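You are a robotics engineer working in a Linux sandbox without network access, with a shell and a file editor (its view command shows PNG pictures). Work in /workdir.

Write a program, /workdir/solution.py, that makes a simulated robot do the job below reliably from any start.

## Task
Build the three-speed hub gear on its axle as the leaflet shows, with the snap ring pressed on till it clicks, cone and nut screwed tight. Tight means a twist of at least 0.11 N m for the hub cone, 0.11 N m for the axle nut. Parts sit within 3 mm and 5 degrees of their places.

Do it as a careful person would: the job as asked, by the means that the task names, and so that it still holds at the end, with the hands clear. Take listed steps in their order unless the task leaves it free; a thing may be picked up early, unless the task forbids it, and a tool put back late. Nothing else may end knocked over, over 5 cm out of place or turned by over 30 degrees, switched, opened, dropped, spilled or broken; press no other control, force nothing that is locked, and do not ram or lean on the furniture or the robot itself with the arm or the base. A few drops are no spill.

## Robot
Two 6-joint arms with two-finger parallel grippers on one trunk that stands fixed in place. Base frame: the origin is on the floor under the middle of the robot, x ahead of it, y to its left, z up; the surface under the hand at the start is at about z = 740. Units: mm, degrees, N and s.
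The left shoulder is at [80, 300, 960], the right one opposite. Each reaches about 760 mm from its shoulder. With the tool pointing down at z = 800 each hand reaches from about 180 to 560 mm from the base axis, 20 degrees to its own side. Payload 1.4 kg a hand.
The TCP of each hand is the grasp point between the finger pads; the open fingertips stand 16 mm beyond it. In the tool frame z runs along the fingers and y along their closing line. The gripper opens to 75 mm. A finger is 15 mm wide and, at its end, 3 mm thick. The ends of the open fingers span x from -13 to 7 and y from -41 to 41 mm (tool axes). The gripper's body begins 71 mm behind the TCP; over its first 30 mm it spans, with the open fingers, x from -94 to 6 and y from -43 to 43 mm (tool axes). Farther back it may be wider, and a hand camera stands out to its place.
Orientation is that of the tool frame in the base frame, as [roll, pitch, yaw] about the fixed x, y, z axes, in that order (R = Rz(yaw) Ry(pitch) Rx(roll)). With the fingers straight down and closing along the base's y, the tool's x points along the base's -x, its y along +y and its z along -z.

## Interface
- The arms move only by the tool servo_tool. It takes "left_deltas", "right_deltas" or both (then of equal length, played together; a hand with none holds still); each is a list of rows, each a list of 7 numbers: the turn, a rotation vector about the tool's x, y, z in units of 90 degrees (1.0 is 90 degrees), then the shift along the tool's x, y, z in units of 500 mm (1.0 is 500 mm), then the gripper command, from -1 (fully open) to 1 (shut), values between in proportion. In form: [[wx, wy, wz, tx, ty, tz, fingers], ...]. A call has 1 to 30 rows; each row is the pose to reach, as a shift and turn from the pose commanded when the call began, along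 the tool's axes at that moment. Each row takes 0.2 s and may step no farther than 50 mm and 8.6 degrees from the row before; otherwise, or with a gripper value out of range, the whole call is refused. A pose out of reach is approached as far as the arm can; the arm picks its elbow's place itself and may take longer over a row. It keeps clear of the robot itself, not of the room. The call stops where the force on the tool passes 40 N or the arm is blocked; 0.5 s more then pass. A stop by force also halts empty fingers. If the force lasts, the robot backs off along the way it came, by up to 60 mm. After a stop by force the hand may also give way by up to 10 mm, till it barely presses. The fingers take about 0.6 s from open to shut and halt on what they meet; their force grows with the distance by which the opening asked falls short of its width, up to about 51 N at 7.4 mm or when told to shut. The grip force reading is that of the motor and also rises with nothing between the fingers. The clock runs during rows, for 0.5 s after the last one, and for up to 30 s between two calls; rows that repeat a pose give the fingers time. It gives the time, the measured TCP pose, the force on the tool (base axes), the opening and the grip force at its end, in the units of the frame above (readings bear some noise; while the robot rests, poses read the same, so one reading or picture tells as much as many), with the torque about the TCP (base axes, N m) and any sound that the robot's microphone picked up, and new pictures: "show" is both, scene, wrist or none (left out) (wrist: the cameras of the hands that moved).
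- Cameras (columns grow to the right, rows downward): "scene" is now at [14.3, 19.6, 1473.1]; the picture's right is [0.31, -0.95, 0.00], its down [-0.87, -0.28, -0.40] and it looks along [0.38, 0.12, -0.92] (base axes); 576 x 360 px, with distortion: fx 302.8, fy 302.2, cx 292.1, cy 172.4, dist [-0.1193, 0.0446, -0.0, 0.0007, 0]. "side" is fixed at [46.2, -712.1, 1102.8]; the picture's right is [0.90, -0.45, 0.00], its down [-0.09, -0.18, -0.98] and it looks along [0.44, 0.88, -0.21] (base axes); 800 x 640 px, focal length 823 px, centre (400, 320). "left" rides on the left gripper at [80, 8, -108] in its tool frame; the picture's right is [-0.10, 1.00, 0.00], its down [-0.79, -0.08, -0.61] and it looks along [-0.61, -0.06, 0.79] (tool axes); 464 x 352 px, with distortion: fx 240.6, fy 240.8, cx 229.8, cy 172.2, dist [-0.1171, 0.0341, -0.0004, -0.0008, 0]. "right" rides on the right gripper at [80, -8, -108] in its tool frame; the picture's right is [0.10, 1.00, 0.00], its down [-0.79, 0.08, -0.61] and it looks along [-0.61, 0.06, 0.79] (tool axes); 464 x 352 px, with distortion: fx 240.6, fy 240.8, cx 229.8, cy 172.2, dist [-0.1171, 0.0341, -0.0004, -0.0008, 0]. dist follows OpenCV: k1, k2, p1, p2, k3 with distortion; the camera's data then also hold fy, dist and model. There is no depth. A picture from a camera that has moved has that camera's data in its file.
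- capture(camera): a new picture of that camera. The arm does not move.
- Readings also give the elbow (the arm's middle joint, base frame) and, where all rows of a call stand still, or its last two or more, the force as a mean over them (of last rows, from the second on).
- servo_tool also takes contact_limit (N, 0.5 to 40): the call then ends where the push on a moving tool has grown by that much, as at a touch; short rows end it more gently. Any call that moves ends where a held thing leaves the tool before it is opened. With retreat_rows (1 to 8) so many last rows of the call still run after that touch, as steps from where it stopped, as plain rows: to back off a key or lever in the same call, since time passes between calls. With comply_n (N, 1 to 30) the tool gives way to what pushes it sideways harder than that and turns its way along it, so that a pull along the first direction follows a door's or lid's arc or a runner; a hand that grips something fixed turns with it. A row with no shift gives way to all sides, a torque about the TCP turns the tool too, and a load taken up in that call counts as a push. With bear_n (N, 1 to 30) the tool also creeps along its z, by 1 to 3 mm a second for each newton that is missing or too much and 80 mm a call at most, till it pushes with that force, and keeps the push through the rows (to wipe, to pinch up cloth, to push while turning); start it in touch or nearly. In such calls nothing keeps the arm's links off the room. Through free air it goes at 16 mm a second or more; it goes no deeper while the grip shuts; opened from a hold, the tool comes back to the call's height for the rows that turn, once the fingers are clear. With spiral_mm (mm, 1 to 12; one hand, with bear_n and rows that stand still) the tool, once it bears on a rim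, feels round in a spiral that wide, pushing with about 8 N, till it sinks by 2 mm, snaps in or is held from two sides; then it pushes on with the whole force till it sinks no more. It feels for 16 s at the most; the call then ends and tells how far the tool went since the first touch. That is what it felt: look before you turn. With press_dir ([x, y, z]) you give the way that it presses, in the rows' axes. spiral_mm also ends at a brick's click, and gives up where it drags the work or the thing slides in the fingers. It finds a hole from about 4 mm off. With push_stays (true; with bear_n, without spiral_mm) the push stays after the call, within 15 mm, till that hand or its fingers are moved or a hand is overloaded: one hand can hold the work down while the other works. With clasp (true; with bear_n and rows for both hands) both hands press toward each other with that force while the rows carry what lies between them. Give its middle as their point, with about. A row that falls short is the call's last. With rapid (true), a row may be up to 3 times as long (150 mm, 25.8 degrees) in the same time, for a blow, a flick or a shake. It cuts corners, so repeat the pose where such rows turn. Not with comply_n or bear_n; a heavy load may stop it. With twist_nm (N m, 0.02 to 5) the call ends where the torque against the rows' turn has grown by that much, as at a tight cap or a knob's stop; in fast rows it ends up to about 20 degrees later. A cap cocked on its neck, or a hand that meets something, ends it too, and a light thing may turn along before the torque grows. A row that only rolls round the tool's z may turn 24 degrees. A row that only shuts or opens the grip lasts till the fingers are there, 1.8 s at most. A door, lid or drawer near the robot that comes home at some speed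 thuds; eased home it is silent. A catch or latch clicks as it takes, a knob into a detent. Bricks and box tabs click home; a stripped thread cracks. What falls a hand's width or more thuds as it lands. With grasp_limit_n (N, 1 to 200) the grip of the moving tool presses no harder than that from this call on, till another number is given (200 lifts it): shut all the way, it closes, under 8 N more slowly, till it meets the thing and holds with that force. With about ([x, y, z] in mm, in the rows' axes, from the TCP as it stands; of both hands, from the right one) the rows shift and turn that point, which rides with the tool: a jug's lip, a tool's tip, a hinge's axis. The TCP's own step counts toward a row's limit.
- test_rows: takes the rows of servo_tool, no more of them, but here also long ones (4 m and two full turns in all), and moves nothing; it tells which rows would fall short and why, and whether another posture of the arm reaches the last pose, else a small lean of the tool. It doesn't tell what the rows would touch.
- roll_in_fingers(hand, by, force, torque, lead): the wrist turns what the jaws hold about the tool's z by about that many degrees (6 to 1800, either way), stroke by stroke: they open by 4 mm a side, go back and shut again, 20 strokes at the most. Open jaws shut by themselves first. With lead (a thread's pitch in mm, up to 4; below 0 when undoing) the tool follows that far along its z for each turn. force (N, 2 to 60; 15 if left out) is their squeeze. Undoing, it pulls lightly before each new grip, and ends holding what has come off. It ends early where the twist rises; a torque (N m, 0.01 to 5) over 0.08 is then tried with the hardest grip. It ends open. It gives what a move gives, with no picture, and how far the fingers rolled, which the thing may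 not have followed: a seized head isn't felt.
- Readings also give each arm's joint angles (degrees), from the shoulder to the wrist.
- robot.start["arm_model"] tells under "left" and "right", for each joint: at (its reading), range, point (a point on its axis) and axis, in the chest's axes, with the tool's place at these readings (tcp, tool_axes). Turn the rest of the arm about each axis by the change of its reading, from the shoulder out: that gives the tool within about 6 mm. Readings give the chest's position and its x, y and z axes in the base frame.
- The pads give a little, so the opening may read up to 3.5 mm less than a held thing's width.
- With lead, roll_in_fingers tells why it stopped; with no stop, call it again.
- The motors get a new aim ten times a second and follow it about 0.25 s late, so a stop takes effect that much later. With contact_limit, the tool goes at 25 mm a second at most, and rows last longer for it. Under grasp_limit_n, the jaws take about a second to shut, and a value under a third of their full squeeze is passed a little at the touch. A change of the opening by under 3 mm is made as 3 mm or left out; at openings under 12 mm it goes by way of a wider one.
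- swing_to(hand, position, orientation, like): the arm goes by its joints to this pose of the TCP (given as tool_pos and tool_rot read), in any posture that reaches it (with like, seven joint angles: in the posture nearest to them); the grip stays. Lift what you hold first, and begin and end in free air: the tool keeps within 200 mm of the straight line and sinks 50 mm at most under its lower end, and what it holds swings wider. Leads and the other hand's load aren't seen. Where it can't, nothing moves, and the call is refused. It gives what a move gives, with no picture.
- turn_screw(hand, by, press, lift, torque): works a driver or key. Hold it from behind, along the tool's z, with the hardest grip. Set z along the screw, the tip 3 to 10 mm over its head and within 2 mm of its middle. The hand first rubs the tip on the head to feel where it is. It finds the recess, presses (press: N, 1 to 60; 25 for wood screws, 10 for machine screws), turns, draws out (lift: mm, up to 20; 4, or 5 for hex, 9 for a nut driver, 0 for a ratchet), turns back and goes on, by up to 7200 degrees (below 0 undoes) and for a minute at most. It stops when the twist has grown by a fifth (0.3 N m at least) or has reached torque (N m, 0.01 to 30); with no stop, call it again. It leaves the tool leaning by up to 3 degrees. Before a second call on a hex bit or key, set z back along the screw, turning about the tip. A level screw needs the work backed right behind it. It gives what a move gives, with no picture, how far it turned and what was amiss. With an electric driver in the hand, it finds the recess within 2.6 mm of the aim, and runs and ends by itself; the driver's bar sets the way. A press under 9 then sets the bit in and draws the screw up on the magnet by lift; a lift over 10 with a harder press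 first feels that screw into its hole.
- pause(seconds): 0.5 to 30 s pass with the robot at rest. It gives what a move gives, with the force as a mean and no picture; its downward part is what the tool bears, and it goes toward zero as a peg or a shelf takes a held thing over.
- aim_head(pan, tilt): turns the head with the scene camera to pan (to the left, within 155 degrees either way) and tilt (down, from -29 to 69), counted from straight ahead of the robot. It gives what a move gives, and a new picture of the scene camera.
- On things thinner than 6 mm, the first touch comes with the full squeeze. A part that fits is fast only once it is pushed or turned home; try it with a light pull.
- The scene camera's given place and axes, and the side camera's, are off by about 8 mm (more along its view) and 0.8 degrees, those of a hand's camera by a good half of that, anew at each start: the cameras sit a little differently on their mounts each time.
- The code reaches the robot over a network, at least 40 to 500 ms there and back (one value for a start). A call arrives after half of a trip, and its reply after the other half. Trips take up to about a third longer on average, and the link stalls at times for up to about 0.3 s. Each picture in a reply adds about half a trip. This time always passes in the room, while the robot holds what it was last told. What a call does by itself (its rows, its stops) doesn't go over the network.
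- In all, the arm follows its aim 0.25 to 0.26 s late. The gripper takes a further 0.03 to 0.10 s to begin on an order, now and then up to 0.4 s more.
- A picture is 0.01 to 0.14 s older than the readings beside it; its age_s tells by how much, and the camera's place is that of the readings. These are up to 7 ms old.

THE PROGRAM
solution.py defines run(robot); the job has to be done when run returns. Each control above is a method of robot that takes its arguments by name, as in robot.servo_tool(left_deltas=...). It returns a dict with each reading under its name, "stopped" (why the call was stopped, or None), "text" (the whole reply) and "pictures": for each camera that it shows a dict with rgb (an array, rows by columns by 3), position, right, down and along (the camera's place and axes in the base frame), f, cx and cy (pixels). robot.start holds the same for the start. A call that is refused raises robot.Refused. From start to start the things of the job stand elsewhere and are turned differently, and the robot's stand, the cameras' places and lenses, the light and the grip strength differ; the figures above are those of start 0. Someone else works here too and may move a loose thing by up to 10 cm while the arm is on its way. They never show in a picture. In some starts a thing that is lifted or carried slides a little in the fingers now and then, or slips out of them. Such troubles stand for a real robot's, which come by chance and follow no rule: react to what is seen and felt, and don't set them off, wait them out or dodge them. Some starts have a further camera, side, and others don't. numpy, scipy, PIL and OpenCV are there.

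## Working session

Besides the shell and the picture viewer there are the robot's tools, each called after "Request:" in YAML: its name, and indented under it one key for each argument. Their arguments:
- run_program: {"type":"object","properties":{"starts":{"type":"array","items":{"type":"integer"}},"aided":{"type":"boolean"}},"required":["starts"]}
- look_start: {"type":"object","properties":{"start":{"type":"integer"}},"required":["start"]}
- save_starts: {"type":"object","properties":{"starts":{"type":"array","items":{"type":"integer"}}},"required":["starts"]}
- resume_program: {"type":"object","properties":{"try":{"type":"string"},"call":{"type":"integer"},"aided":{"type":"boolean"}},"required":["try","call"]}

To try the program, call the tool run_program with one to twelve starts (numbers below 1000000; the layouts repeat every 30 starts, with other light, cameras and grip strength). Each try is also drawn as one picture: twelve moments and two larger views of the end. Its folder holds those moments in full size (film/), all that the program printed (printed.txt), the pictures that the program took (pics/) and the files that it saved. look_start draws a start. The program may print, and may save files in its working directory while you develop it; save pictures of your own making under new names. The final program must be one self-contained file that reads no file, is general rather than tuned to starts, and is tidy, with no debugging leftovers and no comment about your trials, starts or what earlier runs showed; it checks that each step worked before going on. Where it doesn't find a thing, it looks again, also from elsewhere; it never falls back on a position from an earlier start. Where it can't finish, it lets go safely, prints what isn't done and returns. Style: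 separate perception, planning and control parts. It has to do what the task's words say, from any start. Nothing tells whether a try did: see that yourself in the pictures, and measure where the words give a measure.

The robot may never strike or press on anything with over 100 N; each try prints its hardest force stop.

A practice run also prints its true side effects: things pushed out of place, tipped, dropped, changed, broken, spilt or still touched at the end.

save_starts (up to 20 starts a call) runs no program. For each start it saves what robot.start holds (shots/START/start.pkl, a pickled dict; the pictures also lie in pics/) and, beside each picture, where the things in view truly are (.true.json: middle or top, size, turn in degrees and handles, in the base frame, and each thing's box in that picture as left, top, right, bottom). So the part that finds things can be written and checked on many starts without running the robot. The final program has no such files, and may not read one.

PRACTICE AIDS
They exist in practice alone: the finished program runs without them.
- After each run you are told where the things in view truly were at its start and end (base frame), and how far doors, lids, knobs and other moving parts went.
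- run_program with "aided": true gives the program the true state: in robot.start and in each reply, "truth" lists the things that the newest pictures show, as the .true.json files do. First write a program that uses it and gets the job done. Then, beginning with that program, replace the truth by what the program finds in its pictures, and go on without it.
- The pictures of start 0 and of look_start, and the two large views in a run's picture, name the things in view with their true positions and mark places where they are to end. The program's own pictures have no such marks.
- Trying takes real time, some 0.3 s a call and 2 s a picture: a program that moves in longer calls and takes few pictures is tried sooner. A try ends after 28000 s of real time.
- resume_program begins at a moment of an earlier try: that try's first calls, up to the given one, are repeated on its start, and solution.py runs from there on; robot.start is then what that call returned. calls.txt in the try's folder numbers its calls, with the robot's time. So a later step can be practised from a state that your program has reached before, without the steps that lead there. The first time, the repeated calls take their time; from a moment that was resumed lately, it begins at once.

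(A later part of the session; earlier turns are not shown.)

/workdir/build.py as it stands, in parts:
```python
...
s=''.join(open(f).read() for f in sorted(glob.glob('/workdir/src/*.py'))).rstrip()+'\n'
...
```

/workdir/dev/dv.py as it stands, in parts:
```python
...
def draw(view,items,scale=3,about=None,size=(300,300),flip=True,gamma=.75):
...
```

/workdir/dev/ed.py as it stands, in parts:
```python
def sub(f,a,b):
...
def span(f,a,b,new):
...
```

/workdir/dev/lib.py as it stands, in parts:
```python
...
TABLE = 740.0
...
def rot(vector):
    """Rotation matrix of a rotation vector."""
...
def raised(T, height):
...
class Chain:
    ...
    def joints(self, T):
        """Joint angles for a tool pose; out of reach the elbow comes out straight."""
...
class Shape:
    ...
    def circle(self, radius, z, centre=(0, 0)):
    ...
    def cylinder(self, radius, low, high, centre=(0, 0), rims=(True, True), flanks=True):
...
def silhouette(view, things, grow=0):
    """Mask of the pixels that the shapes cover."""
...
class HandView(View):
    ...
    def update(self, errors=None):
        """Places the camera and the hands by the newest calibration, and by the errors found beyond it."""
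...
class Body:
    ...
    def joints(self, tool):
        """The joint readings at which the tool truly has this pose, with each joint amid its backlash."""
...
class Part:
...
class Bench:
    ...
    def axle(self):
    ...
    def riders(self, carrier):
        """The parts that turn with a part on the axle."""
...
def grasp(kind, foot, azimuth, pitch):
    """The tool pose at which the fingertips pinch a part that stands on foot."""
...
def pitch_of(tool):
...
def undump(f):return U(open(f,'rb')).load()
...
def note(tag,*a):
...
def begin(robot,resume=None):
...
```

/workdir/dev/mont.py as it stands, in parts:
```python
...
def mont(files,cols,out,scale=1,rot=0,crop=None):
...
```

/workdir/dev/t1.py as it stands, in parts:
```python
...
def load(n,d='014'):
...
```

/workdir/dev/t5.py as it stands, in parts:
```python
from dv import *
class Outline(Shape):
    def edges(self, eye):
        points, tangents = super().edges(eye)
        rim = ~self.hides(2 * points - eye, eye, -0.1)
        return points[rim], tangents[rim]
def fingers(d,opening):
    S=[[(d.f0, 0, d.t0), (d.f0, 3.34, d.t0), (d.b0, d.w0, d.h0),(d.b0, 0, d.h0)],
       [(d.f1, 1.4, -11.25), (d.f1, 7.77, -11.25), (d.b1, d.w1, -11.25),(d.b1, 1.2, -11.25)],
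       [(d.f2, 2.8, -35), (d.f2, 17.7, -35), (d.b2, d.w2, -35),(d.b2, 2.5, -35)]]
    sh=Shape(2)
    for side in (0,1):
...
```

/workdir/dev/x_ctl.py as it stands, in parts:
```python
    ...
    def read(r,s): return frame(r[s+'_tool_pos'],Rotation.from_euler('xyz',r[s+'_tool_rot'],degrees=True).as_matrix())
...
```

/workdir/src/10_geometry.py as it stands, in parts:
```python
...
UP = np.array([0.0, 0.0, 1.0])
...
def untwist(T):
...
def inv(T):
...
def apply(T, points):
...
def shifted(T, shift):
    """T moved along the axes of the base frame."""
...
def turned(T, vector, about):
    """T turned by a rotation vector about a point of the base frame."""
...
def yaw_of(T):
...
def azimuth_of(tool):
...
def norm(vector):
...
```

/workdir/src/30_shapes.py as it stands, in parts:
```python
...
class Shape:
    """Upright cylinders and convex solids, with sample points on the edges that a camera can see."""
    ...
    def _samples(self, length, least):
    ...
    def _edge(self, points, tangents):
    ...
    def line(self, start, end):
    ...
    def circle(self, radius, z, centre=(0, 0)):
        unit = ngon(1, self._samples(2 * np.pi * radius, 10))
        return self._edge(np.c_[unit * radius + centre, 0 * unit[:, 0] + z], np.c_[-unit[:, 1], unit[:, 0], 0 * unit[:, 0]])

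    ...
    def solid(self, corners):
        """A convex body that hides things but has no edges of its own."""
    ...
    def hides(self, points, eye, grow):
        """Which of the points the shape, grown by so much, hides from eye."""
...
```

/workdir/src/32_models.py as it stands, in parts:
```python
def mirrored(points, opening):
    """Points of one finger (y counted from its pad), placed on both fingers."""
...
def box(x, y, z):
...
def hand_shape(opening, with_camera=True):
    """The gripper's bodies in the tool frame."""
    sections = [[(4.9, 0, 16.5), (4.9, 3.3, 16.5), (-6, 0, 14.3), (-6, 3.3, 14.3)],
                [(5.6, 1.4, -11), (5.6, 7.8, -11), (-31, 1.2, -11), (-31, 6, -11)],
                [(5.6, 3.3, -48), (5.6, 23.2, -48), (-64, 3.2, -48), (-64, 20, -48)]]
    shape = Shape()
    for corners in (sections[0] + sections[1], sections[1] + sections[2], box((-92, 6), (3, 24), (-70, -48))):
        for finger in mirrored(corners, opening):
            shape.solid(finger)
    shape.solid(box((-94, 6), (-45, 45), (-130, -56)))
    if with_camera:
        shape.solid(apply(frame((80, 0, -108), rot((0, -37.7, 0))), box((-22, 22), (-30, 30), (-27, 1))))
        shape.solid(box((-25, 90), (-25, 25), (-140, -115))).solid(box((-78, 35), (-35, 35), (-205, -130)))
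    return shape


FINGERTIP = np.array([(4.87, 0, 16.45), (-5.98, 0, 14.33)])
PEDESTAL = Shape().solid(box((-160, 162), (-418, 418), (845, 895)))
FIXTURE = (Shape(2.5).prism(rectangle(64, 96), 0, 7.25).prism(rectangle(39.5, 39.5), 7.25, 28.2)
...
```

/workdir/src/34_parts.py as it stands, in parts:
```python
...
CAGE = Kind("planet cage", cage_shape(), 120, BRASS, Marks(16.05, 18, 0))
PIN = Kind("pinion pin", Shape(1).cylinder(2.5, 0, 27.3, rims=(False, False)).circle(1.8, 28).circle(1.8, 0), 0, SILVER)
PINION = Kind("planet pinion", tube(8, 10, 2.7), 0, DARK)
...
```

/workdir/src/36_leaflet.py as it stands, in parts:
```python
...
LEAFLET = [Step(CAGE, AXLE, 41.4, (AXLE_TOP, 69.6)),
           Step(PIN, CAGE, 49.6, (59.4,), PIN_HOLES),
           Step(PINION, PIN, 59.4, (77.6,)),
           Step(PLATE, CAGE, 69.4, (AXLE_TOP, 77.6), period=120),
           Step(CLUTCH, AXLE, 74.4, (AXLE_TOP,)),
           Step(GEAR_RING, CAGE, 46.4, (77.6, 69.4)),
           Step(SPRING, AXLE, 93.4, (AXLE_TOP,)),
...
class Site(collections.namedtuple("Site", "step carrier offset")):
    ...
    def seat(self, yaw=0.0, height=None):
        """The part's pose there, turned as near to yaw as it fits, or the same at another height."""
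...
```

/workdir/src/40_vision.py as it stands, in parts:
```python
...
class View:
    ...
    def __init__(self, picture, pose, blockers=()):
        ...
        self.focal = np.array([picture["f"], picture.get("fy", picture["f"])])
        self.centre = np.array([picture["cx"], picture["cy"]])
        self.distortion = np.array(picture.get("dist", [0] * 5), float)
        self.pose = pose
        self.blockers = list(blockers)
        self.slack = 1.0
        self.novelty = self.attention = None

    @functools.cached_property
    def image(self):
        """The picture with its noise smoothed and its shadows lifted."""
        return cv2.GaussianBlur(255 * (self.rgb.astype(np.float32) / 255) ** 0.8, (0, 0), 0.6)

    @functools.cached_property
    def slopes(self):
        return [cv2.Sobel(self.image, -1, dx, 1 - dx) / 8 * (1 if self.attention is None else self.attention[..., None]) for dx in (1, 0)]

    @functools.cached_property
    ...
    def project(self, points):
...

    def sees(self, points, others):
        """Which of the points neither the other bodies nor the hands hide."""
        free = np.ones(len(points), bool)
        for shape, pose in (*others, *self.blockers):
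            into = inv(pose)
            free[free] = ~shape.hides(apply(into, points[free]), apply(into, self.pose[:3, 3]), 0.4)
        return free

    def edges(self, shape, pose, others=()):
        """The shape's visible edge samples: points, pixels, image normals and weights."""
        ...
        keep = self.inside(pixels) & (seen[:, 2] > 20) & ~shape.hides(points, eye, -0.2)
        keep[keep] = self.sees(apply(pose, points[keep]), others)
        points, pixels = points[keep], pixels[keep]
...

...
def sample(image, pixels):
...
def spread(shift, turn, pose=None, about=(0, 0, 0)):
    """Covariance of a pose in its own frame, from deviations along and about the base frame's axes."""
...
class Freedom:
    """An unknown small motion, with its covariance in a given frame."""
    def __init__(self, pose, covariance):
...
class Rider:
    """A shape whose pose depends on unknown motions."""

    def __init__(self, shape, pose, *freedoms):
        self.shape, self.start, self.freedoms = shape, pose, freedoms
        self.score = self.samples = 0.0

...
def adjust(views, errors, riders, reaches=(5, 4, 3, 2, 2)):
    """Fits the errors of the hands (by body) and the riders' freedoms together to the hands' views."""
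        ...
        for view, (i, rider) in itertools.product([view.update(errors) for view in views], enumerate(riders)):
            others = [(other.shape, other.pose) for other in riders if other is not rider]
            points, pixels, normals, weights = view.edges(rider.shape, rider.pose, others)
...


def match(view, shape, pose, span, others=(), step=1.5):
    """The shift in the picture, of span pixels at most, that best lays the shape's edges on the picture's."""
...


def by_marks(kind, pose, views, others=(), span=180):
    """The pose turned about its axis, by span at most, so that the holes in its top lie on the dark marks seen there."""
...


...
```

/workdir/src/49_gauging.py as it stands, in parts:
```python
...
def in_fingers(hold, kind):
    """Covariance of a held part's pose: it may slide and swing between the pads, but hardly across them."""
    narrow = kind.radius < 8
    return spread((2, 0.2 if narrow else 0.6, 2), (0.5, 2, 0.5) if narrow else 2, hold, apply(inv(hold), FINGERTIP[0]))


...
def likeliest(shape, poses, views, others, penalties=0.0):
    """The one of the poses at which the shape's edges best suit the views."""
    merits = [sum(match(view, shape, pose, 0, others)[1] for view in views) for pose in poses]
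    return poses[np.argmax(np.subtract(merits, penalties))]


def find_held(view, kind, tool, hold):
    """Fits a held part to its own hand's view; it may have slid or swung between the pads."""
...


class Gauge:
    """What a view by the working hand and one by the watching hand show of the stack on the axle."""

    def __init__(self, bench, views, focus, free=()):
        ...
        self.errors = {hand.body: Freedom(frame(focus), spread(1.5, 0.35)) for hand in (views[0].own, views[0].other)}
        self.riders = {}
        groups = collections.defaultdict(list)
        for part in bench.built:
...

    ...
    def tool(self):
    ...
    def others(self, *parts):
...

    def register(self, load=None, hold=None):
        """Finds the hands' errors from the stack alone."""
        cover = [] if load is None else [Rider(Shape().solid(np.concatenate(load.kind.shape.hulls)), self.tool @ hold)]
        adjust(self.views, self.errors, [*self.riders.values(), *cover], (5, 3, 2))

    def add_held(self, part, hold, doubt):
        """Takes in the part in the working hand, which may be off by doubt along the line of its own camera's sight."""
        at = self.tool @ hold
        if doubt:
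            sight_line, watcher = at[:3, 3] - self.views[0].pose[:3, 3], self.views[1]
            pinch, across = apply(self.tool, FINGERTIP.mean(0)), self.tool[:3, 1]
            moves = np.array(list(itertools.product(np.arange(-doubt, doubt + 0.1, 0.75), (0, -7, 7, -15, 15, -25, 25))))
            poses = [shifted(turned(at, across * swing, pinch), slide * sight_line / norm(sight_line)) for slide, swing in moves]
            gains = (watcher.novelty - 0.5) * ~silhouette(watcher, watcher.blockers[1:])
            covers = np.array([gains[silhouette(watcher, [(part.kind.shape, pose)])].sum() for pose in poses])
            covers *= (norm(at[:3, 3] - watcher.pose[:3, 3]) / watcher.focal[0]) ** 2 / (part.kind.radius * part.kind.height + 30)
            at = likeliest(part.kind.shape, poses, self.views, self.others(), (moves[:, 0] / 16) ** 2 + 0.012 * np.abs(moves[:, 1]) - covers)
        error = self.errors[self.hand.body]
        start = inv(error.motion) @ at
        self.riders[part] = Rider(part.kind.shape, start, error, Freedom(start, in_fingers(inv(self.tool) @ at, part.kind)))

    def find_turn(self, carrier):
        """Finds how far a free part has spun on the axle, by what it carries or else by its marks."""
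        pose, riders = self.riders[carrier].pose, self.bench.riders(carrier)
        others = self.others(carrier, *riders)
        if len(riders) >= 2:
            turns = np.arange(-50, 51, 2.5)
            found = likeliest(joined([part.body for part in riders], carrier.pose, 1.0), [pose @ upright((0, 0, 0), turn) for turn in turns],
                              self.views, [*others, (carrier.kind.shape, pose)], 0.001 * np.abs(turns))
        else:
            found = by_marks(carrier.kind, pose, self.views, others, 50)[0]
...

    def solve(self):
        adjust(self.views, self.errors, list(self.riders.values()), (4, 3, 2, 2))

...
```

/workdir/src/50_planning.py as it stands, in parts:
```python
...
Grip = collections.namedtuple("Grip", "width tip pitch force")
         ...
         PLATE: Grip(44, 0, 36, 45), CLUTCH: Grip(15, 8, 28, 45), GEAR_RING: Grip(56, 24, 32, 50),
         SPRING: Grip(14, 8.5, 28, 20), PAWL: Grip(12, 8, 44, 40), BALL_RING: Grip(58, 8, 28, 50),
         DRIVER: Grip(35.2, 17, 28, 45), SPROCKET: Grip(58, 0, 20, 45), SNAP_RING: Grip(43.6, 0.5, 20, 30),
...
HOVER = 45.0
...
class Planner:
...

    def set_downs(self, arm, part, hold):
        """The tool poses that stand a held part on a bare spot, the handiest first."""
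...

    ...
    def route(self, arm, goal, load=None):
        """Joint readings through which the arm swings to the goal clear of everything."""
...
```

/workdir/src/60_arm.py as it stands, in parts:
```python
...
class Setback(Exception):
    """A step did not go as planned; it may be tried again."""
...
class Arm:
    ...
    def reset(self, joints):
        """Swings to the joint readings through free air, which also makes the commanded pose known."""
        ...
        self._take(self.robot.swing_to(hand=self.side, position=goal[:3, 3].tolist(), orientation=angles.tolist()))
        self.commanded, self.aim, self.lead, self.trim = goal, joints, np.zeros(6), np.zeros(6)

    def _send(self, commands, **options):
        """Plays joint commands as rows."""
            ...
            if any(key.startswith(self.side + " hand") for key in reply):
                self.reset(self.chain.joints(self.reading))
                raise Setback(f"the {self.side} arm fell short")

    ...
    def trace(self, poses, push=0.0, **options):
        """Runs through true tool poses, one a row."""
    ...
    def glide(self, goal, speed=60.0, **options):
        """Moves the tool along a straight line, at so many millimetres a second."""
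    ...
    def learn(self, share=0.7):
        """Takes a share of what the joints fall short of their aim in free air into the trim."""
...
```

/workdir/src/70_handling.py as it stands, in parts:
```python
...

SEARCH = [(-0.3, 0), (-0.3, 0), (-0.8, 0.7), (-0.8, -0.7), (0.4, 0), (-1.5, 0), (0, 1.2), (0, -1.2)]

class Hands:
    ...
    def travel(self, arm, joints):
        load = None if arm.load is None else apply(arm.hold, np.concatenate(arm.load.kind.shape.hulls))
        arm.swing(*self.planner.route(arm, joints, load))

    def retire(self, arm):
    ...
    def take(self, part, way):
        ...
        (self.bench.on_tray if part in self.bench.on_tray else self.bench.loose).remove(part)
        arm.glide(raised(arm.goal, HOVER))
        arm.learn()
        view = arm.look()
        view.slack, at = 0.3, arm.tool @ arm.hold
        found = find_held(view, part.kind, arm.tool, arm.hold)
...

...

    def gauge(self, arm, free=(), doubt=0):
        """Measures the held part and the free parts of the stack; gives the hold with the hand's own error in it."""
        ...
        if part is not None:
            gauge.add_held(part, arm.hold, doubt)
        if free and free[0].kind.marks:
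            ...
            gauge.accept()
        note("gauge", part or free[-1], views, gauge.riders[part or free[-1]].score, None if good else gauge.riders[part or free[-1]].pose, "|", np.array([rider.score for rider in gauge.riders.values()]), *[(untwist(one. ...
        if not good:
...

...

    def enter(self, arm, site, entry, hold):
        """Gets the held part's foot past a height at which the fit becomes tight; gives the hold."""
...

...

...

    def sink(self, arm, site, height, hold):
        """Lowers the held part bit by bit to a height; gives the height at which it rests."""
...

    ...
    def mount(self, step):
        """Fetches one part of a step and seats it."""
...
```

```bash
cd /workdir/dev
cat ed.py; python3 - <<'E'
from ed import *
sub('30_shapes.py','''    @functools.cached_property
    def hulls(self):''','''    @functools.cached_property
    def hulls(self):''')
open('../src/30_shapes.py','a').write('''class Outline(Shape):
    """A shape of which only the edges against the background count."""

    def edges(self, eye):
        points, tangents = super().edges(eye)
        rim = ~self.hides(2 * points - eye, eye, -0.1)
        return points[rim], tangents[rim]


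''')
span('32_models.py','    sections = [[(4.9','    shape.solid(box((-94, 6)','''    sections = [[(front, inner, z), (front, outer, z), (back, rear, z), (back, inner, z)] for z, front, back, inner, outer, rear in
                ((16.9, 5.24, -5.37, 0, 3.34, 2.72), (-11.25, 5.53, -30.8, 1.3, 7.77, 8.38), (-48, 5.54, -66.1, 3.3, 23.2, 22.4))]
    shape = Outline(2)
    for corners in (sections[0] + sections[1], sections[1] + sections[2], box((-92, 6), (3, 24), (-70, -48))):
        for finger in mirrored(corners, opening):
            shape.solid(finger)
    for tip, middle, root in zip(*(mirrored(section, opening) for section in sections)):
        for start, end in (*zip(tip, np.roll(tip, 1, 0)), *zip(tip, middle), *zip(middle, (middle + root) / 2)):
            shape.line(start, end)
''')
sub('32_models.py','[(4.87, 0, 16.45), (-5.98, 0, 14.33)])\nPED','[(5.24, 0, 16.9), (-5.37, 0, 16.9)])\nPED')
sub('40_vision.py','''    def sees(self, points, others):
        """Which of the points neither the other bodies nor the hands hide."""
        free = np.ones(len(points), bool)
        for shape, pose in (*others, *self.blockers):''','''    def sees(self, points, others, owner=None):
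        """Which of the points neither the other bodies nor the hands hide."""
        free = np.ones(len(points), bool)
        for shape, pose in (*others, *(blocker for blocker in self.blockers if blocker[0] is not owner)):''')
sub('40_vision.py','self.sees(apply(pose, points[keep]), others)','self.sees(apply(pose, points[keep]), others, shape)')
sub('40_vision.py','for other in riders if other is not rider]','for other in riders if other is not rider and other.screens]')
sub('40_vision.py','''    def __init__(self, shape, pose, *freedoms):
        self.shape, self.start, self.freedoms = shape, pose, freedoms
''','''    def __init__(self, shape, pose, *freedoms, screens=True):
        self.shape, self.start, self.freedoms, self.screens = shape, pose, freedoms, screens
''')
span('40_vision.py','def match(view','def by_marks','''def merits(view, shape, pose, shifts, others=()):
    """How well the shape's edges lie on the picture's, for each shift in pixels."""
    _, pixels, normals, weights = view.edges(shape, pose, others)
    if len(pixels) < 6:
        return np.zeros(len(shifts))
    few = slice(None, None, 1 + len(pixels) // 200)
    pixels, normals, weights = pixels[few], normals[few], weights[few]
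    right, down = (sample(slope, pixels + shifts[:, None]) for slope in view.slopes)
    across = np.linalg.norm(right * normals[:, :1] + down * normals[:, 1:], axis=2)
    along = np.linalg.norm(right * normals[:, 1:] - down * normals[:, :1], axis=2)
    return ((across - along) / (across + along + 6)) @ weights / weights.sum()


def match(view, shape, pose, span, others=(), step=1.5):
    """The shift in the picture, of span pixels at most, that best lays the shape's edges on the picture's."""
    steps = np.arange(-math.ceil(span / step), math.ceil(span / step) + 1) * step
    shifts = np.stack(np.meshgrid(steps, steps), -1).reshape(-1, 2)
    merit = merits(view, shape, pose, shifts, others)
    return shifts[merit.argmax()] * merit.any(), float(merit.max())


''')
span('49_gauging.py','def find_held','class Gauge','')
sub('49_gauging.py','''    merits = [sum(match(view, shape, pose, 0, others)[1] for view in views) for pose in poses]
    return poses[np.argmax(np.subtract(merits, penalties))]''','''    merit = [sum(match(view, shape, pose, 0, others)[1] for view in views) for pose in poses]
    return poses[np.argmax(np.subtract(merit, penalties))]''')
sub('49_gauging.py','''        self.riders = {}
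''','''        self.fingers = Rider(*views[1].blockers[1], self.errors[self.hand.body], screens=False)
        self.riders = {}
''')
span('49_gauging.py','    def register(self','    def find_turn','''    def register(self, load=None, hold=None):
        """Finds the hands' errors from the stack and the working fingers alone."""
        cover = [] if load is None else [Rider(Shape().solid(np.concatenate(load.kind.shape.hulls)), self.tool @ hold)]
        adjust(self.views, self.errors, [*self.riders.values(), self.fingers, *cover], (6, 4, 3, 2))

    def find_held(self, kind, hold, doubt):
        """Seeks a part that may have slid by doubt, or swung, between the pads."""
        (own, watcher), at, others = self.views, self.tool @ hold, self.others()
        pinch, closing = apply(self.tool, FINGERTIP.mean(0)), self.tool[:3, 1]
        sight_line = unit(apply(at, UP * kind.height / 2) - own.pose[:3, 3])
        across, slides = np.cross(sight_line, closing), np.arange(-doubt, doubt + 0.1, 0.6)
        poses, penalties = [], []
        for swing in 0, -7, 7, -15, 15, -25, 25, -38, 38, -55, 55, -75, 75:
            pose = turned(at, closing * swing, pinch)
            shifts = own.project(pinch + np.outer(slides, across)) - own.project(pinch)
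            slide = slides[np.argmax(merits(own, kind.shape, pose, shifts, others) - (slides / 16) ** 2)]
            for depth in slides[::1 if abs(swing) < 20 else 3]:
                poses.append(shifted(pose, slide * across + depth * sight_line))
                penalties.append((slide ** 2 + depth ** 2) / 16 ** 2 + min(0.3, 0.012 * abs(swing)))
        gains = (watcher.novelty - 0.5) * ~silhouette(watcher, watcher.blockers[1:])
        gains *= (norm(pinch - watcher.pose[:3, 3]) / watcher.focal[0]) ** 2 / (kind.radius * kind.height + 30)
        covers = [gains[silhouette(watcher, [(kind.shape, pose)])].sum() for pose in poses]
        return inv(self.tool) @ likeliest(kind.shape, poses, self.views, others, np.subtract(penalties, covers))

    def add_held(self, part, hold):
        error = self.errors[self.hand.body]
        start = inv(error.motion) @ self.tool @ hold
        self.riders[part] = Rider(part.kind.shape, start, error, Freedom(start, in_fingers(hold, part.kind)))

''')
sub('49_gauging.py','list(self.riders.values()), (4, 3, 2, 2))','[*self.riders.values(), self.fingers], (3, 2, 2))')
sub('49_gauging.py','spread((2, 0.2 if narrow else 0.6, 2)','spread((0.7, 0.2 if narrow else 0.6, 0.7)')
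E
grep -n "def " ../src/10_geometry.py; tail -15 ../src/30_shapes.py
```

```text
def sub(f,a,b):
    f='/workdir/'+f;s=open(f).read();assert s.count(a)==1,(f,a,s.count(a));open(f,'w').write(s.replace(a,b))
def span(f,a,b,new):
    f='/workdir/'+f;s=open(f).read();assert s.count(a)==1,(f,a,s.count(a));i=s.index(a);j=s.index(b,i+1) if b else len(s);open(f,'w').write(s[:i]+new+s[j:])
9:def rot(vector):
14:def rotvec(R):
23:def frame(position=(0, 0, 0), R=None):
31:def twist(x):
36:def untwist(T):
40:def inv(T):
44:def apply(T, points):
48:def shifted(T, shift):
53:def raised(T, height):
57:def turned(T, vector, about):
62:def between(A, B, part):
68:def upright(position, yaw=0.0):
72:def leaning(position, azimuth, pitch):
77:def heading(vector):
81:def direction(azimuth):
85:def yaw_of(T):
89:def tilt_of(T):
93:def azimuth_of(tool):
97:def wrap(angle, period=360.0):
101:def norm(vector):
105:def ngon(radius, corners, phase=0.0, centre=(0, 0)):
110:def rectangle(length, width, centre=(0, 0), yaw=0.0):
    def cloud(self):
        """Points all over the surface."""
        points = []
        for corners in self.hulls:
            step = np.clip(np.ptp(corners, axis=0).max() / 20, 2.5, 14)
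            for a, b, c in corners[ConvexHull(corners).simplices]:
                n = math.ceil(max(norm(b - a), norm(c - a), norm(c - b)) / step)
                i, j = np.triu_indices(n + 1)
                points.append(a + np.outer(i / n, b - a) + np.outer(1 - j / n, c - a))
        points = np.concatenate(points)
        step = np.clip(np.ptp(points, axis=0).max() / 50, 2, 12)
        return points[np.unique((points / step).round(), axis=0, return_index=True)[1]]

Traceback (most recent call last):
  File "<stdin>", line 2, in <module>
  File "/workdir/dev/ed.py", line 2, in sub
    f='/workdir/'+f;s=open(f).read();assert s.count(a)==1,(f,a,s.count(a));open(f,'w').write(s.replace(a,b))
                      ~~~~^^^
FileNotFoundError: [Errno 2] No such file or directory: '/workdir/30_shapes.py'
```

```bash
cd /workdir/dev; cat > ed.py <<'E'
import os
def _p(f):return '/workdir/'+(f if '/' in f else 'src/'+f)
def sub(f,a,b):
    f=_p(f);s=open(f).read()
    if s.count(a)!=1:print('FAILED',f,a[:70],s.count(a));return
    open(f,'w').write(s.replace(a,b))
def span(f,a,b,new):
    f=_p(f);s=open(f).read()
    if s.count(a)!=1 or (b and b not in s[s.index(a)+1:]):print('FAILED',f,a[:70],s.count(a));return
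    i=s.index(a);j=s.index(b,i+1) if b else len(s);open(f,'w').write(s[:i]+new+s[j:])
def add(f,t):open(_p(f),'a').write(t)
E
python3 - <<'E'
from ed import *
add('30_shapes.py','''class Outline(Shape):
    """A shape of which only the edges against the background count."""

    def edges(self, eye):
        points, tangents = super().edges(eye)
        rim = ~self.hides(2 * points - eye, eye, -0.1)
        return points[rim], tangents[rim]


''')
sub('10_geometry.py','def ngon(','''def unit(vector):
    return vector / norm(vector)


def ngon(''')
sub('30_shapes.py','''        unit = ngon(1, self._samples(2 * np.pi * radius, 10))
        return self._edge(np.c_[unit * radius + centre, 0 * unit[:, 0] + z], np.c_[-unit[:, 1], unit[:, 0], 0 * unit[:, 0]])''','''        x, y = ngon(1, self._samples(2 * np.pi * radius, 10)).T
        return self._edge(np.c_[x, y, 0 * x] * radius + (*centre, z), np.c_[-y, x, 0 * x])''')
span('32_models.py','    sections = [[(4.9','    shape.solid(box((-94, 6)','''    sections = [[(front, inner, z), (front, outer, z), (back, rear, z), (back, inner, z)] for z, front, back, inner, outer, rear in
                ((16.9, 5.24, -5.37, 0, 3.34, 2.72), (-11.25, 5.53, -30.8, 1.3, 7.77, 8.38), (-48, 5.54, -66.1, 3.3, 23.2, 22.4))]
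    shape = Outline(2)
    for corners in (sections[0] + sections[1], sections[1] + sections[2], box((-92, 6), (3, 24), (-70, -48))):
        for finger in mirrored(corners, opening):
            shape.solid(finger)
    for tip, middle, root in zip(*(mirrored(section, opening) for section in sections)):
        for start, end in (*zip(tip, np.roll(tip, 1, 0)), *zip(tip, middle), *zip(middle, (middle + root) / 2)):
            shape.line(start, end)
''')
sub('32_models.py','[(4.87, 0, 16.45), (-5.98, 0, 14.33)])\nPED','[(5.24, 0, 16.9), (-5.37, 0, 16.9)])\nPED')
sub('40_vision.py','''    def sees(self, points, others):
        """Which of the points neither the other bodies nor the hands hide."""
        free = np.ones(len(points), bool)
        for shape, pose in (*others, *self.blockers):''','''    def sees(self, points, others, owner=None):
        """Which of the points neither the other bodies nor the hands hide."""
        free = np.ones(len(points), bool)
        for shape, pose in (*others, *(blocker for blocker in self.blockers if blocker[0] is not owner)):''')
sub('40_vision.py','self.sees(apply(pose, points[keep]), others)','self.sees(apply(pose, points[keep]), others, shape)')
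sub('40_vision.py','for other in riders if other is not rider]','for other in riders if other is not rider and other.screens]')
sub('40_vision.py','''    def __init__(self, shape, pose, *freedoms):
        self.shape, self.start, self.freedoms = shape, pose, freedoms
''','''    def __init__(self, shape, pose, *freedoms, screens=True):
        self.shape, self.start, self.freedoms, self.screens = shape, pose, freedoms, screens
''')
span('40_vision.py','def match(view','def by_marks','''def merits(view, shape, pose, shifts, others=()):
    """How well the shape's edges lie on the picture's, for each shift in pixels."""
    _, pixels, normals, weights = view.edges(shape, pose, others)
    if len(pixels) < 6:
        return np.zeros(len(shifts))
    few = slice(None, None, 1 + len(pixels) // 200)
    pixels, normals, weights = pixels[few], normals[few], weights[few]
    right, down = (sample(slope, pixels + shifts[:, None]) for slope in view.slopes)
    across = np.linalg.norm(right * normals[:, :1] + down * normals[:, 1:], axis=2)
    along = np.linalg.norm(right * normals[:, 1:] - down * normals[:, :1], axis=2)
    return ((across - along) / (across + along + 6)) @ weights / weights.sum()


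def match(view, shape, pose, span, others=(), step=1.5):
    """The shift in the picture, of span pixels at most, that best lays the shape's edges on the picture's."""
    steps = np.arange(-math.ceil(span / step), math.ceil(span / step) + 1) * step
    shifts = np.stack(np.meshgrid(steps, steps), -1).reshape(-1, 2)
    merit = merits(view, shape, pose, shifts, others)
    return shifts[merit.argmax()] * merit.any(), float(merit.max())


''')
span('49_gauging.py','def find_held','class Gauge','')
sub('49_gauging.py','''    merits = [sum(match(view, shape, pose, 0, others)[1] for view in views) for pose in poses]
    return poses[np.argmax(np.subtract(merits, penalties))]''','''    merit = [sum(match(view, shape, pose, 0, others)[1] for view in views) for pose in poses]
    return poses[np.argmax(np.subtract(merit, penalties))]''')
sub('49_gauging.py','''        self.riders = {}
''','''        self.fingers = Rider(*views[1].blockers[1], self.errors[self.hand.body], screens=False)
        self.riders = {}
''')
span('49_gauging.py','    def register(self','    def find_turn','''    def register(self, load=None, hold=None):
        """Finds the hands' errors from the stack and the working fingers alone."""
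        cover = [] if load is None else [Rider(Shape().solid(np.concatenate(load.kind.shape.hulls)), self.tool @ hold)]
        adjust(self.views, self.errors, [*self.riders.values(), self.fingers, *cover], (6, 4, 3, 2))

    def find_held(self, kind, hold, doubt):
        """Seeks a part that may have slid by doubt, or swung, between the pads."""
        (own, watcher), at, others = self.views, self.tool @ hold, self.others()
        pinch, closing = apply(self.tool, FINGERTIP.mean(0)), self.tool[:3, 1]
        sight_line = unit(apply(at, UP * kind.height / 2) - own.pose[:3, 3])
        across, slides = np.cross(sight_line, closing), np.arange(-doubt, doubt + 0.1, 0.6)
        poses, penalties = [], []
        for swing in 0, -7, 7, -15, 15, -25, 25, -38, 38, -55, 55, -75, 75:
            pose = turned(at, closing * swing, pinch)
            shifts = own.project(pinch + np.outer(slides, across)) - own.project(pinch)
            slide = slides[np.argmax(merits(own, kind.shape, pose, shifts, others) - (slides / 16) ** 2)]
            for depth in slides[::1 if abs(swing) < 20 else 3]:
                poses.append(shifted(pose, slide * across + depth * sight_line))
                penalties.append((slide ** 2 + depth ** 2) / 16 ** 2 + min(0.3, 0.012 * abs(swing)))
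        gains = (watcher.novelty - 0.5) * ~silhouette(watcher, watcher.blockers[1:])
        gains *= (norm(pinch - watcher.pose[:3, 3]) / watcher.focal[0]) ** 2 / (kind.radius * kind.height + 30)
        covers = [gains[silhouette(watcher, [(kind.shape, pose)])].sum() for pose in poses]
        return inv(self.tool) @ likeliest(kind.shape, poses, self.views, others, np.subtract(penalties, covers))

    def add_held(self, part, hold):
        error = self.errors[self.hand.body]
        start = inv(error.motion) @ self.tool @ hold
        self.riders[part] = Rider(part.kind.shape, start, error, Freedom(start, in_fingers(hold, part.kind)))

''')
sub('49_gauging.py','list(self.riders.values()), (4, 3, 2, 2))','[*self.riders.values(), self.fingers], (3, 2, 2))')
sub('49_gauging.py','spread((2, 0.2 if narrow else 0.6, 2)','spread((0.7, 0.2 if narrow else 0.6, 0.7)')
E
cd ..; ./build.py x1.py; cd dev; cat > t6.py <<'E'
# offline re-gauge: t6.py run:n ...   (hold taken from a nominal grasp)
from dv import *
import time
ims=[]
for a in sys.argv[1:]:
    run,n=a.split(':');tag,kind,pose,views,bodies=undump(f'../runs/{run}_start0/n{int(n):03d}.pkl')
    h=undump('../runs/028_start0/cp_built10.pkl')[1];b=h.bench
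    near=[x for x in bodies if norm(x[1][:2,3]-b.axle[:2])<25]
    b.built=[Part(type('K',(),dict(shape=s)),T) for s,T in near]
    for v in views:v.update()
    tool=views[0].blockers[0][1]
    nominal=inv(grasp(kind,np.zeros(3),azimuth_of(tool)-yaw_of(pose),pitch_of(tool)))
    t=time.time();g=Gauge(b,views,apply(tool,FINGERTIP[0]));part=Part(kind,pose)
    g.register(part,nominal);t1=time.time();hold=g.find_held(kind,nominal,9);t2=time.time();g.add_held(part,hold);g.solve();r=g.riders[part]
    H=inv(g.tool)@r.pose
    print(a,kind.name,'hold',H[:3,3].round(1),'search',hold[:3,3].round(1),'swing',untwist(inv(nominal)@H)[3:].round(0),'rel',(r.pose[:3,3]-b.axle).round(1),'old',(pose[:3,3]-b.axle).round(1),'sc %.2f fing %.2f'%(r.score,g.fingers.score),'t %.1f %.1f %.1f'%(t1-t,t2-t1,time.time()-t2))
    for v in views:ims.append(draw(v,[(kind.shape,r.pose)],4,apply(r.pose,UP*kind.height/2),(210,240)))
mont(ims,8,'../pics/a.png')
E
rm -f ../pics/a.png; python3 t6.py 029:80 029:81 029:82 029:83 029:84 029:85 029:86 029:87 029:88 028:80 028:81 028:82 028:64 028:65 028:47 025:12
```

```text
029:80 clutch spring hold [ 2.8  0.1 26.1] search [ 2.9  0.2 25.6] swing [-0.  1. -0.] rel [ -1.8   1.8 156.6] old [ -2.    1.4 156.4] sc 0.62 fing 0.93 t 0.1 0.6 0.1
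029:81 clutch spring hold [ 2.4  0.  26.9] search [ 2.6  0.2 26.9] swing [ 2. -9. -0.] rel [  2.8  -1.2 150.1] old [  1.9  -2.  150.3] sc 0.61 fing 0.91 t 0.1 0.6 0.1
029:82 clutch spring hold [ 3.3  0.1 25.8] search [ 3.7  0.2 25.8] swing [-0.  0. -0.] rel [ -0.2   0.1 150.5] old [ -1.4  -1.1 150.9] sc 0.65 fing 0.91 t 0.1 0.6 0.1
029:83 clutch spring hold [ 3.3  0.1 25.7] search [ 3.6  0.2 25.8] swing [-0.  0. -0.] rel [ -0.2  -1.3 149.4] old [ -2.4  -3.5 150.5] sc 0.64 fing 0.92 t 0.1 0.6 0.1
029:84 clutch spring hold [ 2.7 -0.  26.5] search [ 3.   0.1 26.3] swing [ 2. -9. -0.] rel [  2.4   2.6 148.9] old [ -1.6  -1.3 151.1] sc 0.56 fing 0.90 t 0.1 0.6 0.1
029:85 clutch spring hold [ 7.8  0.  23.3] search [ 7.7  0.  23.1] swing [-1.  6.  0.] rel [ -1.1   0.8 148. ] old [ -2.5  -0.6 149. ] sc 0.59 fing 0.93 t 0.1 0.6 0.1
029:86 clutch spring hold [ 8.4  0.  21.2] search [ 8.4  0.  21.1] swing [-3. 14. -0.] rel [  1.8   0.9 151.5] old [  1.7   0.8 150.4] sc 0.60 fing 0.91 t 0.1 0.6 0.1
029:87 clutch spring hold [ 8.3  0.1 20.6] search [ 8.6  0.  21. ] swing [-3. 17. -0.] rel [  1.4   0.7 152.6] old [  0.2  -0.6 151.4] sc 0.69 fing 0.91 t 0.1 0.6 0.1
029:88 clutch spring hold [11.4  0.1 13.1] search [11.5  0.  13.3] swing [-11.  55.  -0.] rel [  1.4   1.1 149. ] old [  3.9   3.4 144.6] sc 0.69 fing 0.77 t 0.1 0.6 0.1Traceback (most recent call last):
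  File "/workdir/dev/t6.py", line 14, in <module>
    g.register(part,nominal);t1=time.time();hold=g.find_held(kind,nominal,9);t2=time.time();g.add_held(part,hold);g.solve();r=g.riders[part]
    ~~~~~~~~~~^^^^^^^^^^^^^^
  File "/workdir/dev/lib.py", line 1348, in register
    adjust(self.views, self.errors, [*self.riders.values(), self.fingers, *cover], (6, 4, 3, 2))
    ~~~~~~^^^^^^^^^^^^^^^^^^^^^^^^^^^^^^^^^^^^^^^^^^^^^^^^^^^^^^^^^^^^^^^^^^^^^^^^^^^^^^^^^^^^^^
  File "/workdir/dev/lib.py", line 730, in adjust
    offsets, distinct = view.seek(pixels, normals, reach)
                        ~~~~~~~~~^^^^^^^^^^^^^^^^^^^^^^^^
  File "/workdir/dev/lib.py", line 622, in seek
    if self.attention is not None:
       ^^^^^^^^^^^^^^
AttributeError: 'HandView' object has no attribute 'attention'
```

View /workdir/pics/a.png

```text
The path /workdir/pics/a.png does not exist. Please provide a valid path.
```

```bash
cd /workdir/dev; python3 - <<'E'
from ed import *
sub('dev/t6.py',"    for v in views:v.update()\n","    for v in views:\n        v.update()\n        if not hasattr(v,'attention'):v.attention=None;v.novelty=np.full(v.rgb.shape[:2],.5)\n")
E
rm -f ../pics/a.png; python3 t6.py 029:80 029:81 029:82 029:83 029:84 029:85 029:86 029:87 029:88 028:80 028:81 028:82 028:64 028:65 028:47 025:12 | tail -7
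```

```text
028:80 clutch spring hold [ 9.4  0.  23. ] search [ 9.5  0.  23.2] swing [ 0. -1. -0.] rel [  0.1   3.  156.2] old [ -6.2  -3.6 158.2] sc 0.63 fing 0.95 t 0.1 0.6 0.1
028:81 clutch spring hold [11.6 -0.1 19.7] search [12.  -0.1 19.7] swing [ 0. -1. -0.] rel [  3.6   3.8 148.7] old [  0.4   0.1 149.5] sc 0.59 fing 0.89 t 0.1 0.6 0.1
028:82 clutch spring hold [ 9.1  0.  22.1] search [ 9.3  0.  21.8] swing [-0.  0. -0.] rel [  8.8   8.6 139.8] old [  2.9   1.9 140.1] sc 0.60 fing 0.81 t 0.1 0.6 0.1
028:64 sliding clutch hold [11.5 -0.4 20.1] search [11.4  0.1 20.5] swing [-2. -0.  2.] rel [ -3.5   0.6 158. ] old [ -3.7   0.8 158.1] sc 0.56 fing 0.86 t 0.1 0.8 0.1
028:65 sliding clutch hold [11.5 -0.5 20.2] search [11.5  0.1 20.2] swing [-1. -0.  2.] rel [ -1.    0.  149.1] old [ -1.7   0.2 149.1] sc 0.59 fing 0.81 t 0.1 0.8 0.1
028:47 planet pinion hold [ 3.1  0.  19.2] search [ 3.7 -0.  18.9] swing [-1.  0.  0.] rel [-10.8  10.1 157.2] old [-10.7   9.9 157.3] sc 0.85 fing 0.97 t 0.1 0.5 0.1
025:12 pinion pin hold [18.4  0.1 30.3] search [18.3  0.  30.2] swing [ 0.  0. -0.] rel [-11.3  11.8  61.1] old [-11.4  11.8  59.6] sc 0.74 fing 0.95 t 0.1 0.4 0.0
```

View /workdir/pics/a.png

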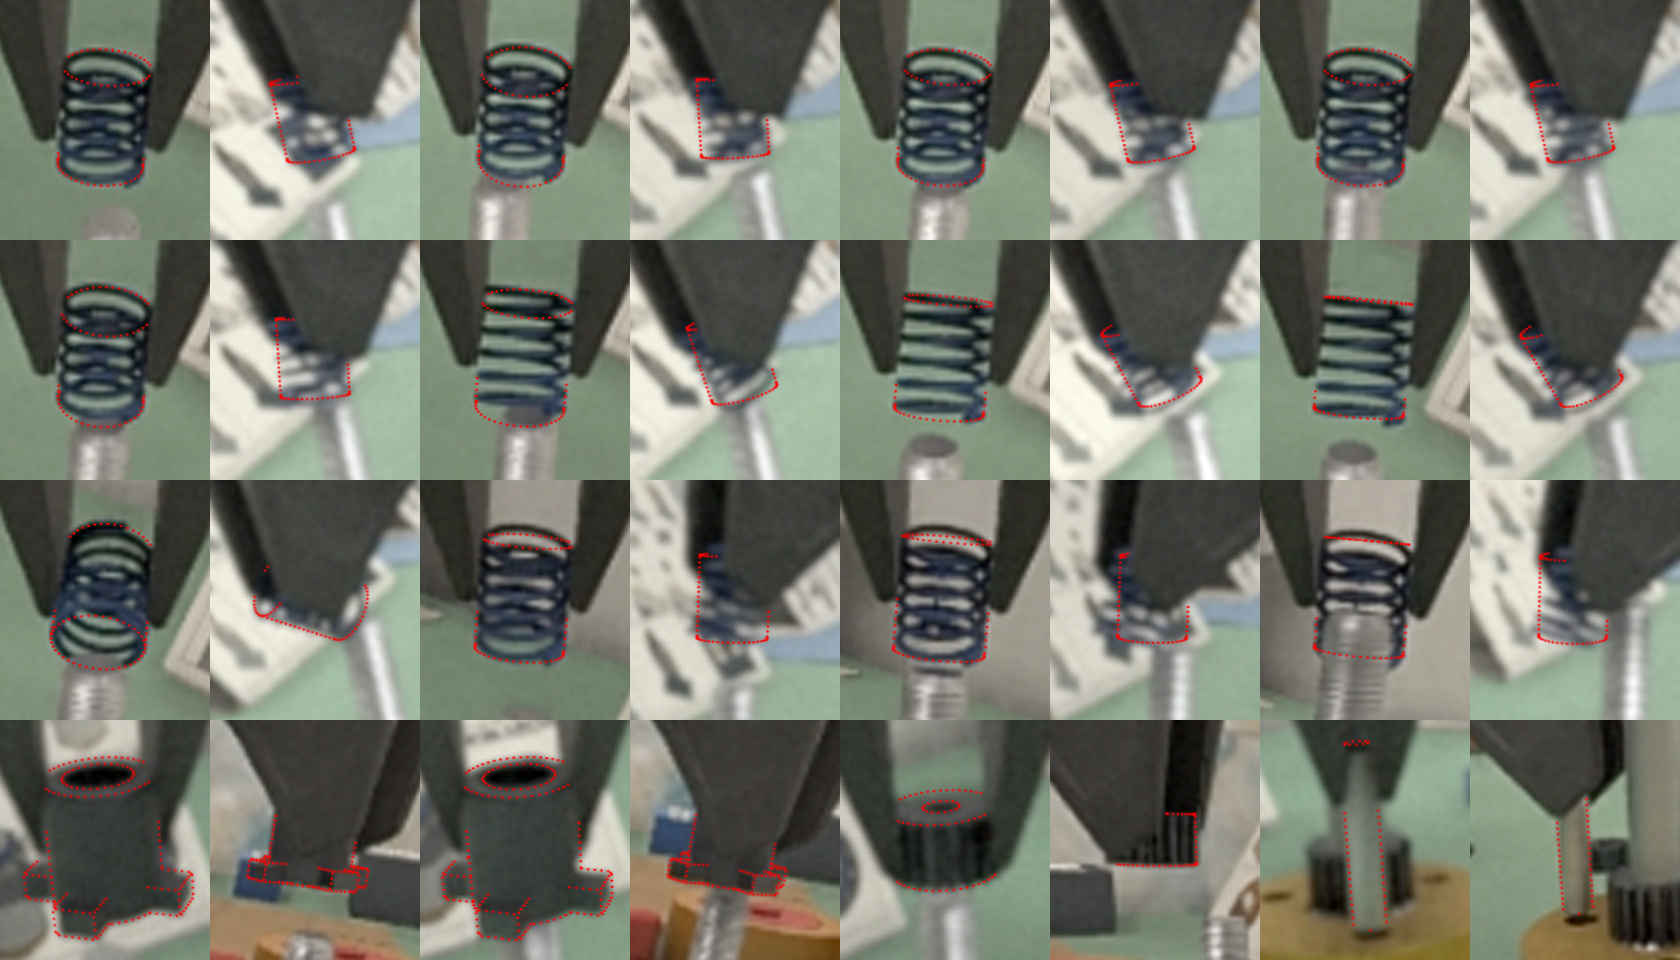

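```bash
cd /workdir/dev; python3 - <<'E'
from ed import *
sub('49_gauging.py','min(0.3, 0.012 * abs(swing))','min(0.3, 0.11 * abs(swing) ** 0.3)')
sub('50_planning.py','SPRING: Grip(14, 8.5, 28, 20)','SPRING: Grip(14, 8, 28, 45)')
sub('34_parts.py','Shape(1).cylinder(2.5, 0, 27.3, rims=(False, False)).circle(1.8, 28).circle(1.8, 0)','Shape(1).cylinder(2.5, 0.5, 27.3, rims=(True, False)).circle(1.8, 28).circle(1.8, 0)')
span('70_handling.py','''        arm.glide(raised(arm.goal, HOVER))
        arm.learn()''','    def set_down','''        arm.glide(raised(arm.goal, HOVER))
        arm.learn(0.5)

''')
sub('70_handling.py','''        arm.swing(*self.planner.route(arm, joints, load))
''','''        route = self.planner.route(arm, joints, load)
        arm.reset(arm.aim)
        arm.swing(*route)
''')
sub('60_arm.py','''        self.commanded, self.aim, self.lead, self.trim = goal, joints, np.zeros(6), np.zeros(6)

    def _send''','''        self.commanded, self.aim, self.lead = goal, joints, np.zeros(6)

    def _send''')
sub('60_arm.py','''                self.reset(self.chain.joints(self.reading))
''','''                self.trim = np.zeros(6)
                self.reset(self.chain.joints(self.reading))
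''')
sub('70_handling.py','''    def gauge(self, arm, free=(), doubt=0):''','''    def gauge(self, arm, free=(), doubt=3.6):''')
sub('70_handling.py','gauge.add_held(part, arm.hold, doubt)','gauge.add_held(part, gauge.find_held(part.kind, arm.hold, doubt))')
sub('70_handling.py','''*[(untwist(one.pose)''','''round(gauge.fingers.score, 2), "" if part is None else (inv(gauge.tool) @ gauge.riders[part].pose)[:3, 3].round(1), *[(untwist(one.pose)''')
span('70_handling.py','    def enter(self','    def sink(self','''    def line_up(self, arm, tool, within):
        """Comes down to just above a tool pose, again and again till the readings put the part within so much of it."""
        for _ in range(6):
            arm.trace([raised(tool, 7)] * 2 + [raised(tool, height) for height in (5, 3.5, 2.5)])
            miss = rot(-UP * azimuth_of(tool)) @ (arm.tool @ arm.hold - raised(tool, 2.5) @ arm.hold)[:3, 3]
            note("lined", miss)
            if (np.abs(miss) < (1.3 * within, within, 1.5)).all():
                return
            arm.learn(0.3 if norm(miss) < 2 else 0.6)

    def enter(self, arm, site, entry, hold):
        """Gets the held part's foot past a height at which the fit becomes tight; gives the hold."""
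        part = arm.load

        def tool(height, offset=(0, 0)):
            aside = rot(UP * azimuth_of(arm.goal)) @ (*offset, 0)
            return shifted(site.seat(yaw_of(part.pose), entry + height), aside) @ inv(hold)

        if site.eccentric:
            arm.glide(tool(part.pose[2, 3] - TABLE - entry - 3, (-5, 0)))
            arm.glide(tool(9, (-5, 0)))
        for offset in SEARCH:
            if offset is not SEARCH[0] or part.pose[2, 3] - TABLE > entry + 20:
                arm.glide(tool(4.5), 30)
                hold = self.gauge(arm, site.movable)
            self.line_up(arm, tool(0, offset), 0.7)
            arm.trace([tool(height, offset) for height in (1.5, 0.5, -0.5, -1.5, -2.5, -3.5, -4.5)])
            reached = rot(-UP * azimuth_of(arm.goal)) @ (arm.tool @ hold - tool(0) @ hold)[:3, 3]
            note("ENTER", part.kind.name, entry, reached, arm.reply[arm.side + "_wrist_force"])
            if reached[2] < -2:
                found = self.gauge(arm, site.movable)
                miss = (part.pose - tool(0) @ hold)[:3, 3]
                if miss[2] < -2 and norm(miss[:2]) < 3:
                    return found
        raise Setback(f"the {part.kind.name} does not go in")

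''')
sub('70_handling.py','SEARCH = [(-0.3, 0), (-0.3, 0),','SEARCH = [(-0.3, 0), (-0.5, 0),')
sub('36_leaflet.py','GEAR_RING, CAGE, 46.4','GEAR_RING, CAGE, 47.4')
E
cat > x1.py <<'E'
def run(robot):
    h=begin(robot,'/workdir/runs/028_start0/cp_built10.pkl');b=h.bench
    h.mount(LEAFLET[6]);h.mount(LEAFLET[7])
E
cd ..; ./build.py x1.py
```

```text
(no output)
```

Request:
resume_program:
  try: "028_start0"
  call: 617

```text
start 0: the program crashed; ended at 1070 s after 70 calls; force stops 0; side effects: none; picture: runs/032_start0/film.png
truly, at the start (base frame, mm): planet cage middle [369.0, 134.0, 749.0], turned -79.0 degrees; pinion pin middle [384.0, -37.0, 764.0], turned -88.0 degrees; planet pinion middle [455.0, 141.0, 745.0], turned 22.0 degrees; pinion pin middle [385.0, -77.0, 764.0], turned -88.0 degrees; planet pinion middle [498.0, 298.0, 745.0], turned 144.0 degrees; pinion pin middle [387.0, -117.0, 764.0], turned -88.0 degrees; planet pinion middle [307.0, 232.0, 745.0], turned 96.0 degrees; cage plate middle [441.0, -50.0, 762.0], turned -48.0 degrees; sliding clutch middle [444.0, 341.0, 749.0], turned 67.0 degrees; gear ring middle [308.0, 426.0, 760.0], turned -89.0 degrees; clutch spring middle [626.0, -198.0, 749.0], turned -124.0 degrees; pawl middle [251.0, -50.0, 747.0], turned -121.0 degrees; pawl middle [488.0, 14.0, 742.0], turned 155.0 degrees; ball ring middle [590.0, 136.0, 750.0], turned -142.0 degrees; sprocket driver middle [613.0, 18.0, 754.0], turned 65.0 degrees; sprocket middle [464.0, -134.0, 762.0], turned -78.0 degrees
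truly, at the end (base frame, mm): planet cage middle [458.0, 80.0, 791.0], turned 164.0 degrees; gear ring middle [459.0, 79.0, 808.0], turned -171.0 degrees; clutch spring middle [458.0, 80.0, 843.0], turned -93.0 degrees; pawl middle [251.0, -50.0, 747.0], turned -121.0 degrees; pawl middle [488.0, 14.0, 742.0], turned 155.0 degrees; ball ring middle [590.0, 136.0, 750.0], turned -142.0 degrees; sprocket driver middle [613.0, 18.0, 754.0], turned 65.0 degrees; sprocket middle [464.0, -134.0, 762.0], turned -78.0 degrees; hub ball race middle [435.0, -215.0, 762.0], turned -88.0 degrees; snap ring middle [498.0, -216.0, 762.0], turned -88.0 degrees; hub cone middle [511.0, 229.0, 747.0], turned -62.0 degrees; axle nut middle [367.0, 323.0, 744.0], turned 162.0 degrees; pedal frame middle [368.0, -450.0, 782.0], turned -84.0 degrees; hub parts board middle [449.0, -130.0, 752.0], turned -88.0 degrees; dust cap middle [363.0, -355.0, 757.0], turned -90.0 degrees; rubber tread middle [473.0, -396.0, 774.0], turned -96.0 degrees
Traceback (most recent call last):
  File "solution.py", line 2193, in run
    h.mount(LEAFLET[6]);h.mount(LEAFLET[7])
                        ~~~~~~~^^^^^^^^^^^^
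  File "solution.py", line 2112, in mount
    self.take(part, way)
    ~~~~~~~~~^^^^^^^^^^^
  File "solution.py", line 1924, in take
    self.close_in(part, way)
    ~~~~~~~~~~~~~^^^^^^^^^^^
  File "solution.py", line 1905, in close_in
    raise Setback(f"the {part.kind.name} is not where it was")
<run_path>.Setback: the pawl is not where it was
```

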